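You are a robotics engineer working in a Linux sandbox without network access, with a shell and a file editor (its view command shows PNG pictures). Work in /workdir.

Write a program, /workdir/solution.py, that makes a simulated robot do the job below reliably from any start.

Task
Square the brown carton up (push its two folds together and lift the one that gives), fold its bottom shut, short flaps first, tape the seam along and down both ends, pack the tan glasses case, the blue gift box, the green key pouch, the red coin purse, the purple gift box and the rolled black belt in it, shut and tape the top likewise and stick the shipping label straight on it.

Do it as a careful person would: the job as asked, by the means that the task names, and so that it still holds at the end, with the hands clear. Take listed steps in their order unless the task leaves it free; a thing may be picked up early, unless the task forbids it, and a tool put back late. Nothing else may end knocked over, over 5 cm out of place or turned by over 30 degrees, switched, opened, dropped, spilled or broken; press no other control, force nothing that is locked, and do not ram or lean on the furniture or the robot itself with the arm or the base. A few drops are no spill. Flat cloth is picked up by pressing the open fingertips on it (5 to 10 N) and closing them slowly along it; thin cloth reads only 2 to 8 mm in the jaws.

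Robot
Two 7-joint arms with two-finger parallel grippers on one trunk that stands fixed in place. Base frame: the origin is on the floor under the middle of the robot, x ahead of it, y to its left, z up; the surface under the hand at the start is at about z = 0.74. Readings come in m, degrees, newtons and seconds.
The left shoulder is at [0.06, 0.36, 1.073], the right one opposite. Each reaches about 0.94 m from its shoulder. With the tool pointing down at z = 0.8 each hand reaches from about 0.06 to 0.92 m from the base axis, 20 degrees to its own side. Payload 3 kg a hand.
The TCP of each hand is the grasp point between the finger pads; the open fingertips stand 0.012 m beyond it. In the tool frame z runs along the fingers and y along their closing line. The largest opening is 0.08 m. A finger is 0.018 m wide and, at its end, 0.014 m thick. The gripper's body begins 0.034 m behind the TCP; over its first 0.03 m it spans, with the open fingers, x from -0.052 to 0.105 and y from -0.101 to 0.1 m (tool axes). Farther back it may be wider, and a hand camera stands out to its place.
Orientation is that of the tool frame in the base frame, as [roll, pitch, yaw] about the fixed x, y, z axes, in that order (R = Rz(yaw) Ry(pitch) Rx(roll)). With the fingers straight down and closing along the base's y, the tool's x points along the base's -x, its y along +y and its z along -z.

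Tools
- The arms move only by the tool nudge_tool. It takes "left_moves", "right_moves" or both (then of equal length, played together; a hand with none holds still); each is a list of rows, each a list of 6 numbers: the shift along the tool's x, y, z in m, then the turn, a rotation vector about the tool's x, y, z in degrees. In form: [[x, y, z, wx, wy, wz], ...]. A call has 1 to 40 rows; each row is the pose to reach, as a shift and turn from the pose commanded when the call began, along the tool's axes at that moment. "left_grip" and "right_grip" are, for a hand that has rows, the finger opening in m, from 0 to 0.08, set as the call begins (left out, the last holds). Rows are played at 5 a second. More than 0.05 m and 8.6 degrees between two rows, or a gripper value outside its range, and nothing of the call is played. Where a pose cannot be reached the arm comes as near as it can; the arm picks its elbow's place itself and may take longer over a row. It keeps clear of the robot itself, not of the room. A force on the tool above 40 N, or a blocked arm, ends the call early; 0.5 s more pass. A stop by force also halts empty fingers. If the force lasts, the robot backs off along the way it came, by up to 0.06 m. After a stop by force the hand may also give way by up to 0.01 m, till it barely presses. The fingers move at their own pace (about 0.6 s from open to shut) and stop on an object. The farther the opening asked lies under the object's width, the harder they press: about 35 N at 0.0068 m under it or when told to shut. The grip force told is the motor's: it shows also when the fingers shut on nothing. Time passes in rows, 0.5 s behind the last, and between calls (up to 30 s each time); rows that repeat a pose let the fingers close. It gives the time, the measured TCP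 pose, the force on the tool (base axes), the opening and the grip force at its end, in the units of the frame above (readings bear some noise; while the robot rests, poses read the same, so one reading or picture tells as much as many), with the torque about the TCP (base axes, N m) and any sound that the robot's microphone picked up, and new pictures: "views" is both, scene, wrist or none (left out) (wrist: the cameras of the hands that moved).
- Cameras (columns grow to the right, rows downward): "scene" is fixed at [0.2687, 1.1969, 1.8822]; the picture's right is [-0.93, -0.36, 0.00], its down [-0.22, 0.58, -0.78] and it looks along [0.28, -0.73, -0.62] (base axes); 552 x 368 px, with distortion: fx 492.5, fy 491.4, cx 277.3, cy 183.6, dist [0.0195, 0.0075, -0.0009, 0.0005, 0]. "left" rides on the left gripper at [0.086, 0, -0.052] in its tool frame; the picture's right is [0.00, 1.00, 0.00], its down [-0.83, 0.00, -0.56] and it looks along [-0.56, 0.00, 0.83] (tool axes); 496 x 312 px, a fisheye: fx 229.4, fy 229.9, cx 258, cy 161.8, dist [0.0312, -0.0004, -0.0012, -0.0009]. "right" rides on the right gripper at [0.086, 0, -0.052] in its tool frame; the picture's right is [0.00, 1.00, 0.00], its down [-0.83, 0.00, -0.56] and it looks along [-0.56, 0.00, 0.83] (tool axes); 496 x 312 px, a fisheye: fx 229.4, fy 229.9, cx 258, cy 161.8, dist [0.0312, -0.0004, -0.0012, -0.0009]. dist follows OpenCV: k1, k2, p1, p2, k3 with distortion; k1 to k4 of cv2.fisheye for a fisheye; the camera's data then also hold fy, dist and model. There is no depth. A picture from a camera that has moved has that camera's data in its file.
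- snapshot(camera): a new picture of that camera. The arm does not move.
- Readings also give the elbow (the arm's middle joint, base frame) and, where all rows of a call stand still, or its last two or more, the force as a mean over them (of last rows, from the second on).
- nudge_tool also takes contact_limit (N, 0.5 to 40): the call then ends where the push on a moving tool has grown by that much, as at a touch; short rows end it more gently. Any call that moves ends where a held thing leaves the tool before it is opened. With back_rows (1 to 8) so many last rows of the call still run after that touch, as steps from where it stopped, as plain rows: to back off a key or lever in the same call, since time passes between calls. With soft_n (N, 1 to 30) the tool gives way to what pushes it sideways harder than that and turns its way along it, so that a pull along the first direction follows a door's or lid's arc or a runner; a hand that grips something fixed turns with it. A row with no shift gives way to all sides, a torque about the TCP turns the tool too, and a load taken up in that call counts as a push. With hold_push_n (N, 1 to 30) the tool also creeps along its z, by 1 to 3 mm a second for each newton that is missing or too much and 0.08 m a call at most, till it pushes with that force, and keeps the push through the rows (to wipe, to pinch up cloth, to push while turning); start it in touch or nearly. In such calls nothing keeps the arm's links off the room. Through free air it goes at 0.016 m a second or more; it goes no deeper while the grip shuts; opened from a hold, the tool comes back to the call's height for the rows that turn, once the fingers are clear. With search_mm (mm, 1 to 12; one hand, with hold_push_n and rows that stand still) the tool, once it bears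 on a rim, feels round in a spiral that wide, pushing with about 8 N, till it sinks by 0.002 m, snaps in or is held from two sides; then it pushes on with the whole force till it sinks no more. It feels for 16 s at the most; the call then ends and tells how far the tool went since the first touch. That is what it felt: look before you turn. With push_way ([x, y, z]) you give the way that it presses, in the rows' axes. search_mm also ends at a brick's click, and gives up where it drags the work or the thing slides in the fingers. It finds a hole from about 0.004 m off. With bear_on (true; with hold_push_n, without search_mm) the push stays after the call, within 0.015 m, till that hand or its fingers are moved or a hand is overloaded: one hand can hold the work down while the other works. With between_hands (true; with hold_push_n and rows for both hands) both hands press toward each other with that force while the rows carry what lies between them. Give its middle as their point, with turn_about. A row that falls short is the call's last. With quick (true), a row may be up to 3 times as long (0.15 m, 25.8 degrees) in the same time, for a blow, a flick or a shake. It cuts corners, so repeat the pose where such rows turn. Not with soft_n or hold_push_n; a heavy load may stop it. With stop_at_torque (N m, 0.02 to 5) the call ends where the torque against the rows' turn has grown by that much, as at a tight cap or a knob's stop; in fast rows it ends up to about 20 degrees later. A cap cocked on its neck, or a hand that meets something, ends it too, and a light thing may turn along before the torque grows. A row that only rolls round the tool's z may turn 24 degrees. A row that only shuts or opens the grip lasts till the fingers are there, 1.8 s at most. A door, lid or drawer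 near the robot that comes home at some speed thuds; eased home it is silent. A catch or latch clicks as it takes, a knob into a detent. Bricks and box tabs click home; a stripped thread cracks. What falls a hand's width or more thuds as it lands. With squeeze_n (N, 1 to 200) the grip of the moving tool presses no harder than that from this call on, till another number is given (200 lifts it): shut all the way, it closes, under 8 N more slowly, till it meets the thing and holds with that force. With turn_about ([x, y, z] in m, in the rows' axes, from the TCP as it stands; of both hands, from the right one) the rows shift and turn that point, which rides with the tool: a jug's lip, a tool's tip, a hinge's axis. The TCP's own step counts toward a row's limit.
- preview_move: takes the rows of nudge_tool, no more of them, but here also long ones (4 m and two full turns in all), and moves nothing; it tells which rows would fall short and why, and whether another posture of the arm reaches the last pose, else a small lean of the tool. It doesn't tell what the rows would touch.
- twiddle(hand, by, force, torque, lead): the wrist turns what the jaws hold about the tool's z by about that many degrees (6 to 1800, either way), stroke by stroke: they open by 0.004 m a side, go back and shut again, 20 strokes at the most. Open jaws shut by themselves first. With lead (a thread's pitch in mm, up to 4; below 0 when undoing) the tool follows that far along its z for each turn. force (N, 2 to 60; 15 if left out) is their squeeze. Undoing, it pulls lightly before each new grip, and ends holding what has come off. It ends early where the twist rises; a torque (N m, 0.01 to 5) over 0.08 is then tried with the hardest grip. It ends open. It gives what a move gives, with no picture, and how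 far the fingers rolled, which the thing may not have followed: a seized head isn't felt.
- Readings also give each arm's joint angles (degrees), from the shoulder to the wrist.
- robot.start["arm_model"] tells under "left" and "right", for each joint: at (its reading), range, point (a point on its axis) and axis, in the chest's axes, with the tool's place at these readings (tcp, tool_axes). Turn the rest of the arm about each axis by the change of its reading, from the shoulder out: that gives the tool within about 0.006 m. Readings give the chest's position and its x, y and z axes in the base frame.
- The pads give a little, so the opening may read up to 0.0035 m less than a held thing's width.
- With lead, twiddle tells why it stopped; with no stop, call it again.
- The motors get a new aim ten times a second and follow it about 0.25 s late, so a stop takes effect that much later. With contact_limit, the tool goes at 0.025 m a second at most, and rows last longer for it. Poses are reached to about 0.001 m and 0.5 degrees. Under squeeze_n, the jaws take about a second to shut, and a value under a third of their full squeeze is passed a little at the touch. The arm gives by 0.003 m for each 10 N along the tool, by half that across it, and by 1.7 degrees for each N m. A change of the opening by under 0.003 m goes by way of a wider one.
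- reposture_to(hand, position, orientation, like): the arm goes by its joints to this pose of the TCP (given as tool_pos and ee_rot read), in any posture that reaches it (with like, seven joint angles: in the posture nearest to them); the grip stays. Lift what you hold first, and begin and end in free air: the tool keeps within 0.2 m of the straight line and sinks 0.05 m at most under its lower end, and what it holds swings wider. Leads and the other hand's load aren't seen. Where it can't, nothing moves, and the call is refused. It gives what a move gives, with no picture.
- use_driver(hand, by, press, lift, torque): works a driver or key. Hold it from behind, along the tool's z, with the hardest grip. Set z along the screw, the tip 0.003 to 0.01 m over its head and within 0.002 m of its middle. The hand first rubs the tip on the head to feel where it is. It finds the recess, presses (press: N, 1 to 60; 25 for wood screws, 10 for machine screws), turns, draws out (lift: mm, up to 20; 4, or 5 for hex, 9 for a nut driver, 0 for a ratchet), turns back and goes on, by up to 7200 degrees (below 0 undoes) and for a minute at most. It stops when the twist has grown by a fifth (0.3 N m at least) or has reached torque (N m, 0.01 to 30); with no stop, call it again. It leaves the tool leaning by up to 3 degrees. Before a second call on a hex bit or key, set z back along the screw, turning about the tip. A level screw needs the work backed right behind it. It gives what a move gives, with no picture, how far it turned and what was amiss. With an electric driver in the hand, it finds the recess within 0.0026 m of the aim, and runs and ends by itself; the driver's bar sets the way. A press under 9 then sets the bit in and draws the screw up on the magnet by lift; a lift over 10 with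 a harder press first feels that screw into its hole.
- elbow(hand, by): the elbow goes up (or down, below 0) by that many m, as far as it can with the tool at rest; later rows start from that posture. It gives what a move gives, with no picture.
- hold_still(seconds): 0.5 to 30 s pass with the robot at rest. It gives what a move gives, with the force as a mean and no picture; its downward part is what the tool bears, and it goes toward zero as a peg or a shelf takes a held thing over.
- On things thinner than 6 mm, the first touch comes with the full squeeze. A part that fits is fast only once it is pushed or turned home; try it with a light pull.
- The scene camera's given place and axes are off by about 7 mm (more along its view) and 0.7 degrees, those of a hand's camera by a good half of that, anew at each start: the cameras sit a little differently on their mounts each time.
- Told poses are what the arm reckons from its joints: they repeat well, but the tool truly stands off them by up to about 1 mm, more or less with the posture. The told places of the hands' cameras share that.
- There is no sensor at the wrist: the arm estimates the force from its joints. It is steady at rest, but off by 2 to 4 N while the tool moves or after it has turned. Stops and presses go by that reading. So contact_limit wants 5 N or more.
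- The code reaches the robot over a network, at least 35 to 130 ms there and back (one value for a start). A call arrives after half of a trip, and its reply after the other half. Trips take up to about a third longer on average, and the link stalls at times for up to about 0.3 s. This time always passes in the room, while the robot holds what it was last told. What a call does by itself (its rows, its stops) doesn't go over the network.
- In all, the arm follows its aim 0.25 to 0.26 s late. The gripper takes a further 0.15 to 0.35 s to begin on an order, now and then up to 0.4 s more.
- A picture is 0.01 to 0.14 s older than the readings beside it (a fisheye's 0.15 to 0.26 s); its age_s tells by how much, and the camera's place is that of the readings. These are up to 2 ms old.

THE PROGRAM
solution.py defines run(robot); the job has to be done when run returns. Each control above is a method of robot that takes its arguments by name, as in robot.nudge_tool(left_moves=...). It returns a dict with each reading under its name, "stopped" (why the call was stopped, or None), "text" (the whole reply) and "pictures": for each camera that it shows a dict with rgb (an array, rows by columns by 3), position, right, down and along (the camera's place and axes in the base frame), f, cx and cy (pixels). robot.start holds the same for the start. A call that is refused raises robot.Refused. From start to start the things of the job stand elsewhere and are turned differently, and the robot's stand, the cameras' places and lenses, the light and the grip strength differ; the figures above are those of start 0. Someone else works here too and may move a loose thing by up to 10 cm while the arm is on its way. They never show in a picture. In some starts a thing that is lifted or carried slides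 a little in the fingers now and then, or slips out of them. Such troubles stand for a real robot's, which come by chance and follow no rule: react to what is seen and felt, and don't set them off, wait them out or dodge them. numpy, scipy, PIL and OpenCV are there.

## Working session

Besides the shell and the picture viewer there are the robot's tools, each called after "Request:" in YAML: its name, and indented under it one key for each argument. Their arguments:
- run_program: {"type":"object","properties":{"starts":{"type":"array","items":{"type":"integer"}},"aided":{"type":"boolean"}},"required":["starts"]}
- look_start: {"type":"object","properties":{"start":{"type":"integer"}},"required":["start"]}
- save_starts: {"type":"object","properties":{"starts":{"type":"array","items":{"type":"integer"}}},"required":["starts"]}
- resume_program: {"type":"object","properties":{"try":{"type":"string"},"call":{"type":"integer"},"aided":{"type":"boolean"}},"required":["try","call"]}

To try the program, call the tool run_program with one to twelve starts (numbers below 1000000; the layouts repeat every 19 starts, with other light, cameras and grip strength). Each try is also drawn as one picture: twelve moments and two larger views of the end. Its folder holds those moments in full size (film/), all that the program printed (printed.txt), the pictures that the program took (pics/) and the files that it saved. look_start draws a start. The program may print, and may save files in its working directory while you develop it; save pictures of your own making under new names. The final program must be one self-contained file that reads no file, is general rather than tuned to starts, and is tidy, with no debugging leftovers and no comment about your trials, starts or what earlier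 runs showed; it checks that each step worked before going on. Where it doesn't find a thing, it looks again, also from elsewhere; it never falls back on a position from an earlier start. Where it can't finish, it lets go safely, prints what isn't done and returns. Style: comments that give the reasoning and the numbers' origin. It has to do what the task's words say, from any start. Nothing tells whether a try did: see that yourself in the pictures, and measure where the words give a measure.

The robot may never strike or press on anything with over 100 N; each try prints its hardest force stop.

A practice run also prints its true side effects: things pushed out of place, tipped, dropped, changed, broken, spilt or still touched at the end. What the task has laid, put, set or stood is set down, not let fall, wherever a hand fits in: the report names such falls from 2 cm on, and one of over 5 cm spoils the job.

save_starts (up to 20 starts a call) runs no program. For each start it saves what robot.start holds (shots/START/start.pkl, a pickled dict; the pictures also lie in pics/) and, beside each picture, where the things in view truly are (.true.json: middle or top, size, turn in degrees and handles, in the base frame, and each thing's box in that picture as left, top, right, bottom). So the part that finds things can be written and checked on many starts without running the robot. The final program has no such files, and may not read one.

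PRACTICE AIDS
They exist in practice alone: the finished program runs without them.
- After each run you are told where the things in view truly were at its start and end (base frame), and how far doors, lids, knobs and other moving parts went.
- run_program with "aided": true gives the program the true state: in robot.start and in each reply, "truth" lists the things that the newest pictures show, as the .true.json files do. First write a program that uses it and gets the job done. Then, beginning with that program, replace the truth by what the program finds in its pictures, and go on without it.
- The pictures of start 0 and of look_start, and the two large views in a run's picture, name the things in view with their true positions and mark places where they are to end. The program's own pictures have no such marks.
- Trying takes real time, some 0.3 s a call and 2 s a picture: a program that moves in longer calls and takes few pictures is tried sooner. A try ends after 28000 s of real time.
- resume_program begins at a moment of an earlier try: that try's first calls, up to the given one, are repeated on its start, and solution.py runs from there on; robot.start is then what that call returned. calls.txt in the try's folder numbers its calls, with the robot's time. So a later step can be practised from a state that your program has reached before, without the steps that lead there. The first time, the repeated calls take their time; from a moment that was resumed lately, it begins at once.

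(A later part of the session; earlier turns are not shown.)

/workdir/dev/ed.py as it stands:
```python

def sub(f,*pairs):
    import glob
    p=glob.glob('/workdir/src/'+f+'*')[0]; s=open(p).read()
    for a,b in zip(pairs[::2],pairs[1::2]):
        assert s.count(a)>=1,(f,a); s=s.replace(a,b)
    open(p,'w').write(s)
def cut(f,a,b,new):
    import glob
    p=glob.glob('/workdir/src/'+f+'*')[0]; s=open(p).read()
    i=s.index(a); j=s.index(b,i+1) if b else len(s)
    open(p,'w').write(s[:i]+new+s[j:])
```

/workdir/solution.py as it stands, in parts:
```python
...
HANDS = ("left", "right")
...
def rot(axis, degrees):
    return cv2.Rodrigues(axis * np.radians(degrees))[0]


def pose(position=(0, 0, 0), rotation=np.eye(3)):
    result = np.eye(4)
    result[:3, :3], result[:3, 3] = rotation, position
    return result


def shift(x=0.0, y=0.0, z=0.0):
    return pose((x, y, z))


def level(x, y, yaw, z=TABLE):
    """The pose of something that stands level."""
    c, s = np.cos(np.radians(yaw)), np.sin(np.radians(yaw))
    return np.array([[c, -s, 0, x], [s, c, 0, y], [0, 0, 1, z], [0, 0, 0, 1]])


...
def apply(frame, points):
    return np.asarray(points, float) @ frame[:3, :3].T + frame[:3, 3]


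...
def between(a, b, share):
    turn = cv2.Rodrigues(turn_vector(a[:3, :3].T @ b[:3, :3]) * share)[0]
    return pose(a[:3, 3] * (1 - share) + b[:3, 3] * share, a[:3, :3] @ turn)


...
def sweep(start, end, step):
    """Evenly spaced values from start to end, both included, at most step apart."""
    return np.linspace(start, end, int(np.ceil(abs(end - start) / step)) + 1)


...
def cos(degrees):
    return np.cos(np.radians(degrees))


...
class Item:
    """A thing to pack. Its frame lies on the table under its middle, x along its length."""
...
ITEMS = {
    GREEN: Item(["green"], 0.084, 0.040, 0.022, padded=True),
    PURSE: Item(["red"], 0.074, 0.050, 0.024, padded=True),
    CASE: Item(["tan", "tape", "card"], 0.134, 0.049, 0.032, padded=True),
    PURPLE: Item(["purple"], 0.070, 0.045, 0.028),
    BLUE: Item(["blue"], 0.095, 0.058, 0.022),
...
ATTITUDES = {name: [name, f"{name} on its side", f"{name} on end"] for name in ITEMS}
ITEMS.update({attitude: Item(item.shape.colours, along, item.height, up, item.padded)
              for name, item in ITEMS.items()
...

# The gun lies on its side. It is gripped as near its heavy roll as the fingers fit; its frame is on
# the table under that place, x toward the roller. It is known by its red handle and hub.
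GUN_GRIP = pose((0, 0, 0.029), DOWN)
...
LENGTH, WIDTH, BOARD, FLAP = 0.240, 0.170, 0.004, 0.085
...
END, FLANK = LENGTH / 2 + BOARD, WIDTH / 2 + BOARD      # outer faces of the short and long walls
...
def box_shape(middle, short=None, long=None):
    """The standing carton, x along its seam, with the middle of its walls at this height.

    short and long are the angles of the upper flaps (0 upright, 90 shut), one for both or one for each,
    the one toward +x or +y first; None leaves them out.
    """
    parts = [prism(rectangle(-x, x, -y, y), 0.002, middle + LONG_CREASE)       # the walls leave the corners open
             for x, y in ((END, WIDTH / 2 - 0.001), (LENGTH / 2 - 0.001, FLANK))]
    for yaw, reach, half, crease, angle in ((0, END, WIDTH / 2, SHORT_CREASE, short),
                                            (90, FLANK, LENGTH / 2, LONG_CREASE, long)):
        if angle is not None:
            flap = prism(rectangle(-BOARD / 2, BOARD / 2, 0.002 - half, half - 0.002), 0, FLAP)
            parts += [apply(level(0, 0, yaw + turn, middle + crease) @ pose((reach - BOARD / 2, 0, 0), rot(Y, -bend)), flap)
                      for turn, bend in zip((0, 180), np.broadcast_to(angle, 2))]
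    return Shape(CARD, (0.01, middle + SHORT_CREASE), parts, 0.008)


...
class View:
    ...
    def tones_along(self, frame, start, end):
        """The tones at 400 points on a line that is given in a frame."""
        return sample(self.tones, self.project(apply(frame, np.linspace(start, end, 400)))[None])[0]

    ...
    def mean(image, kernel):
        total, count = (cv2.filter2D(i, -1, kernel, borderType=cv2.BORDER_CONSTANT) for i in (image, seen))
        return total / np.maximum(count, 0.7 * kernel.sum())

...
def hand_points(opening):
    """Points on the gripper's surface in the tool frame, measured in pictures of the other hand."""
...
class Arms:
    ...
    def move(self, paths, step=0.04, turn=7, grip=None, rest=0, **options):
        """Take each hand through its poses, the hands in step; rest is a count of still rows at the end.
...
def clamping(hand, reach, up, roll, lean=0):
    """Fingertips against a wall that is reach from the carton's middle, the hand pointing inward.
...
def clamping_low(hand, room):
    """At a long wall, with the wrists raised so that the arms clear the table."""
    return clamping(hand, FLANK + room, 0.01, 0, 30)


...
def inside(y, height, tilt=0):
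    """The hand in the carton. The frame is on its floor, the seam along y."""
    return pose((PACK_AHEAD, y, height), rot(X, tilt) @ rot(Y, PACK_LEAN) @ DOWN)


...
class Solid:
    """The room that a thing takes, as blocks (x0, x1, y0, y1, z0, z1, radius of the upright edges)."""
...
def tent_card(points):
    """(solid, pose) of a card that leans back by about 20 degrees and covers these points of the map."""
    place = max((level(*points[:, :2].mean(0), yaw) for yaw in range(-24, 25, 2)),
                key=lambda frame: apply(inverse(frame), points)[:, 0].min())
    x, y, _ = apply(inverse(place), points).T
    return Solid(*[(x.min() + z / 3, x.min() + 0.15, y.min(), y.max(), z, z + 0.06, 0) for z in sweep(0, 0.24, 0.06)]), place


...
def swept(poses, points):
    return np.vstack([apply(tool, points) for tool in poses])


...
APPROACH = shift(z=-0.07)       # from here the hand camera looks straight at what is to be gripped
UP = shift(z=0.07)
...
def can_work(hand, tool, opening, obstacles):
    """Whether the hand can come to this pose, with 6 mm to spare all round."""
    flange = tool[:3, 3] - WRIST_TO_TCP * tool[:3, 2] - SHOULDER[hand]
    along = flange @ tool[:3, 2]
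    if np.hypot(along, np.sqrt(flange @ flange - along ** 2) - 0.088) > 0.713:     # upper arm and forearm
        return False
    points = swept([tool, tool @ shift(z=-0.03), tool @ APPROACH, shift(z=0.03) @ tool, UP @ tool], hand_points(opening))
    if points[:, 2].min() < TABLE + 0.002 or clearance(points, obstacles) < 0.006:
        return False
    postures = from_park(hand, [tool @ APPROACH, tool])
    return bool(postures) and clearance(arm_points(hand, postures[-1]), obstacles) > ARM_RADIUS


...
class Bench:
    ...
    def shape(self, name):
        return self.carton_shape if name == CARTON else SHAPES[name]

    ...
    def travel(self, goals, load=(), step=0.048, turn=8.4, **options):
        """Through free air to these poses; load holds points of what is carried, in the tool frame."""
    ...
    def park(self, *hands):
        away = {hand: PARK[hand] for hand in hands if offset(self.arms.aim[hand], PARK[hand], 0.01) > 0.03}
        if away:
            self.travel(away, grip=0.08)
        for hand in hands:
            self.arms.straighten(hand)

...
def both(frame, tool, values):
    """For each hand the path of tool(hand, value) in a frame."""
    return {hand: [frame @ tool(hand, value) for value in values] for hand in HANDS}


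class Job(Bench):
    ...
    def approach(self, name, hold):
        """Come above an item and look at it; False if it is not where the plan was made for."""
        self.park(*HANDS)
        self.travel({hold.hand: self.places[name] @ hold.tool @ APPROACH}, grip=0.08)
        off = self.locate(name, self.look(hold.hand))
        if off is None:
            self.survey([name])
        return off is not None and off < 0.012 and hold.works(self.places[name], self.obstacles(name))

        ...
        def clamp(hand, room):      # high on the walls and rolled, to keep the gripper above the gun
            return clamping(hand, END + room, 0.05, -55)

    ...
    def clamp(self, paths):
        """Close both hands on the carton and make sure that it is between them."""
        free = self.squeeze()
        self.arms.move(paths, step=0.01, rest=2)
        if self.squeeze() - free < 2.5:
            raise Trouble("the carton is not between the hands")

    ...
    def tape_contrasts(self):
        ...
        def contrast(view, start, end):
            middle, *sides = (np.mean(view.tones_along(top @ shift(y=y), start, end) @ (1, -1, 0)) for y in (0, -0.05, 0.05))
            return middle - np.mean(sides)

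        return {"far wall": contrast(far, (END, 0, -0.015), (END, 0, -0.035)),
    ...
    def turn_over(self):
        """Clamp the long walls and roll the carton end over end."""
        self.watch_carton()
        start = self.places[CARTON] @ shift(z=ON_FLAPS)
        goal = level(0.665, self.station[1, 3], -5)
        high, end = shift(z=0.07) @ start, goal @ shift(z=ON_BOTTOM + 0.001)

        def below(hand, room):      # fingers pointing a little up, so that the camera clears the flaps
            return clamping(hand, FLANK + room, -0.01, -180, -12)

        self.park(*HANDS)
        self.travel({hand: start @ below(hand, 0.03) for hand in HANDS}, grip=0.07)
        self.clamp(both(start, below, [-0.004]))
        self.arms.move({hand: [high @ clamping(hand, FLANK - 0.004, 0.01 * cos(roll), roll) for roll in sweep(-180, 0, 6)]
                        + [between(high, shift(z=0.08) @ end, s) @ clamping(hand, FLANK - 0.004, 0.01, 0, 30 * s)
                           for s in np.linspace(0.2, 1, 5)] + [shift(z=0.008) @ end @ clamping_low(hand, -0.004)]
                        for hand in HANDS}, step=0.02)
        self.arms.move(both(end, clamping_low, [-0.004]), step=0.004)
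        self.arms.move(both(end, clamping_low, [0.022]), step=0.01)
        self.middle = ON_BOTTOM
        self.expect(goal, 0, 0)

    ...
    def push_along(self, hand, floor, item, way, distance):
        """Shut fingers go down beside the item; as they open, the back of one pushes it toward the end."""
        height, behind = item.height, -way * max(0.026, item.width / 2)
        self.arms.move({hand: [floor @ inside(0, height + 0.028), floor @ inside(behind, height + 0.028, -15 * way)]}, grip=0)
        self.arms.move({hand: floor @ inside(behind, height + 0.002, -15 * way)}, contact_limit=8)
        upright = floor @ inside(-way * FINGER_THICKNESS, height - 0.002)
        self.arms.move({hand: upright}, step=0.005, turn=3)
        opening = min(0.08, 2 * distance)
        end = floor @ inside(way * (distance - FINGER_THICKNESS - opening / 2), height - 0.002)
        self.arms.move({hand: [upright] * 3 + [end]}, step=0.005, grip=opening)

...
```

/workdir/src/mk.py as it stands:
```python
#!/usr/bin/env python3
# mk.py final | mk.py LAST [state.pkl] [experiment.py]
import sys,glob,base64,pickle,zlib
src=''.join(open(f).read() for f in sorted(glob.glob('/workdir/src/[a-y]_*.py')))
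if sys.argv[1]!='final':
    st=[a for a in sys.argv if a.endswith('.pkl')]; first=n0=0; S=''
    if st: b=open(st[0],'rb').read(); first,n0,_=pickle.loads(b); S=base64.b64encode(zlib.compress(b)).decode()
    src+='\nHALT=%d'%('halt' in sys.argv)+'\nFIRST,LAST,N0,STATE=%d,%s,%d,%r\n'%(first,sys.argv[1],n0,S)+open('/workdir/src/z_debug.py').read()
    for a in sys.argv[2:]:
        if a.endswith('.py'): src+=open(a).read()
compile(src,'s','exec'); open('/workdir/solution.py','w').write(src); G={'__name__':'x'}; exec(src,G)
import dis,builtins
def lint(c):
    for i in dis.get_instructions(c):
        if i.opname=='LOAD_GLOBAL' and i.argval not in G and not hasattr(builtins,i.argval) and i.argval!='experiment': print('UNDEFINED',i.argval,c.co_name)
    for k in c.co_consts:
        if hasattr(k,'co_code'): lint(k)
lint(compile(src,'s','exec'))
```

```bash
cd /workdir; cat > /tmp/e.py <<'E'
exec(open('/workdir/dev/ed.py').read())
cut('b_','ITEMS.update({attitude','\n# The gun lies','''ITEMS.update({ATTITUDES[name][index]: Item(item.shape.colours, along, item.height, up, item.padded)
              for name, item in ITEMS.items()
              for index, along, up in ((1, item.length, item.width), (2, item.width, item.length))})
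''')
sub('b_','''            parts += [apply(level(0, 0, yaw + turn, middle + crease) @ pose((reach - BOARD / 2, 0, 0), rot(Y, -bend)), flap)
''','''            hinge = (reach - BOARD / 2, 0, middle + crease)
            parts += [apply(level(0, 0, yaw + turn, 0) @ pose(hinge, rot(Y, -bend)), flap)
''')
sub('f_','''    return Solid(*[(x.min() + z / 3, x.min() + 0.15, y.min(), y.max(), z, z + 0.06, 0) for z in sweep(0, 0.24, 0.06)]), place
''','''    tiers = [(x.min() + z / 3, x.min() + 0.15, y.min(), y.max(), z, z + 0.06, 0) for z in sweep(0, 0.24, 0.06)]
    return Solid(*tiers), place
''','''    points = swept([tool, tool @ shift(z=-0.03), tool @ APPROACH, shift(z=0.03) @ tool, UP @ tool], hand_points(opening))
''','''    in_and_out = [tool @ APPROACH, tool @ shift(z=-0.03), tool, shift(z=0.03) @ tool, UP @ tool]
    points = swept(in_and_out, hand_points(opening))
''')
sub('h_','''            middle, *sides = (np.mean(view.tones_along(top @ shift(y=y), start, end) @ (1, -1, 0)) for y in (0, -0.05, 0.05))
''','''            middle, *sides = (np.mean(view.tones_along(top @ shift(y=y), start, end) @ (1, -1, 0))
                              for y in (0, -0.05, 0.05))
''','''        self.arms.move({hand: [floor @ inside(0, height + 0.028), floor @ inside(behind, height + 0.028, -15 * way)]}, grip=0)
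''','''        over = [floor @ inside(0, height + 0.028), floor @ inside(behind, height + 0.028, -15 * way)]
        self.arms.move({hand: over}, grip=0)
''')
cut('h_','''        self.park(*HANDS)
        self.travel({hand: start @ below''','''        self.arms.move(both(end, clamping_low, [-0.004]), step=0.004)''','''        def rolling(hand):
            reach = FLANK - 0.004
            return ([high @ clamping(hand, reach, 0.01 * cos(roll), roll) for roll in sweep(-180, 0, 6)]
                    + [between(high, shift(z=0.08) @ end, share) @ clamping(hand, reach, 0.01, 0, 30 * share)
                       for share in np.linspace(0.2, 1, 5)]
                    + [shift(z=0.008) @ end @ clamping_low(hand, -0.004)])

        self.park(*HANDS)
        self.travel({hand: start @ below(hand, 0.03) for hand in HANDS}, grip=0.07)
        self.clamp(both(start, below, [-0.004]))
        self.arms.move({hand: rolling(hand) for hand in HANDS}, step=0.02)
''')
E
python3 /tmp/e.py; src/mk.py final; awk 'length>120' solution.py; grep -H "^LOC" runs/0[4-7]*/log.txt | awk '{for(i=1;i<NF;i++) if($i=="off" && ($(i+1)=="None" || $(i+1)>22)) print $1,$2,$(i+1)}' | sed 's/runs\///; s/\/log.txt:LOC//' | tr '\n' ';'; echo; OMP_NUM_THREADS=1 python3 dev/dry.py "range(19)" | cut -c1-200
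```

```text
041_start110 carton None;041_start110 carton None;041_start110 carton None;041_start110 carton None;042_start110 carton None;042_start110 carton None;042_start110 carton None;042_start110 carton None;050_start116 red None;051_start129 green 76;052_start129 green 71;052_start129 purple 60;053_start129 tan 31;054_start129 tan 31;054_start129 purple 60;054_start129 purple None;054_start129 purple None;054_start129 purple None;054_start129 purple 23;054_start129 purple None;054_start129 purple 23;054_start129 purple None;055_start129 tan 31;055_start129 purple 123;056_start129 blue 83;056_start129 purple 124;057_start129 carton None;060_start143 tan 81;061_start156 carton 24;062_start175 carton 27;063_start153 red 93;063_start161 carton 33;064_start153 carton None;064_start153 carton 26;064_start153 shipping None;064_start153 shipping None;064_start153 shipping None;064_start153 shipping None;064_start169 red 58;064_start169 blue None;066_start195 carton None;066_start195 carton None;066_start195 carton None;066_start195 carton None;066_start195 carton None;067_start195 carton None;068_start214 rolled 85;
0 st-0.00 t23 sh5 1:l shipping@slide125 1, 2:l arm-carton@square_up216 -8 
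1 st-0.00 t17 sh5 2:l arm-carton@square_up216 -5, 17:l arm-carton@pick87 -3 
2 st-0.00 t13 sh2 2:l arm-carton@square_up216 -8 
3 st-0.00 t16 sh3 2:l arm-carton@square_up216 -9 
4 st0.16 t11 sh3 2:l arm-carton@square_up216 -4 
5 st0.07 t11 sh2 2:l arm-carton@square_up216 -4 
6 st-0.00 t14 sh3 2:l arm-carton@square_up216 -8 
7 st0.12 t9 sh2 2:l arm-carton@square_up216 -5 
8 st0.04 t13 sh3 2:l arm-carton@square_up216 -5 
9 st0.01 t23 sh5 2:l arm-carton@square_up216 -5 
10 st-0.00 t10 sh2 2:l arm-carton@square_up216 -9, 17:l shipping@pick95 0 
11 st0.03 t10 sh3 2:l arm-carton@square_up216 -5 
12 st0.03 t12 sh3 2:l arm-carton@square_up216 -5 
13 st0.01 t11 sh3 2:l arm-carton@square_up216 -6 
14 st0.04 t10 sh2 2:l arm-carton@square_up216 -4 
15 st-0.00 t9 sh2 2:l arm-carton@square_up216 -7 
16 st-0.00 t9 sh1 2:l arm-carton@square_up216 -6 
17 st0.05 t9 sh2 2:l arm-carton@square_up216 -5 
18 st-0.00 t8 sh1 2:l arm-carton@square_up216 -7 
```

```bash
cd /workdir; src/mk.py final; mkdir -p keep; cp solution.py keep/final_072.py
```

```text
(no output)
```

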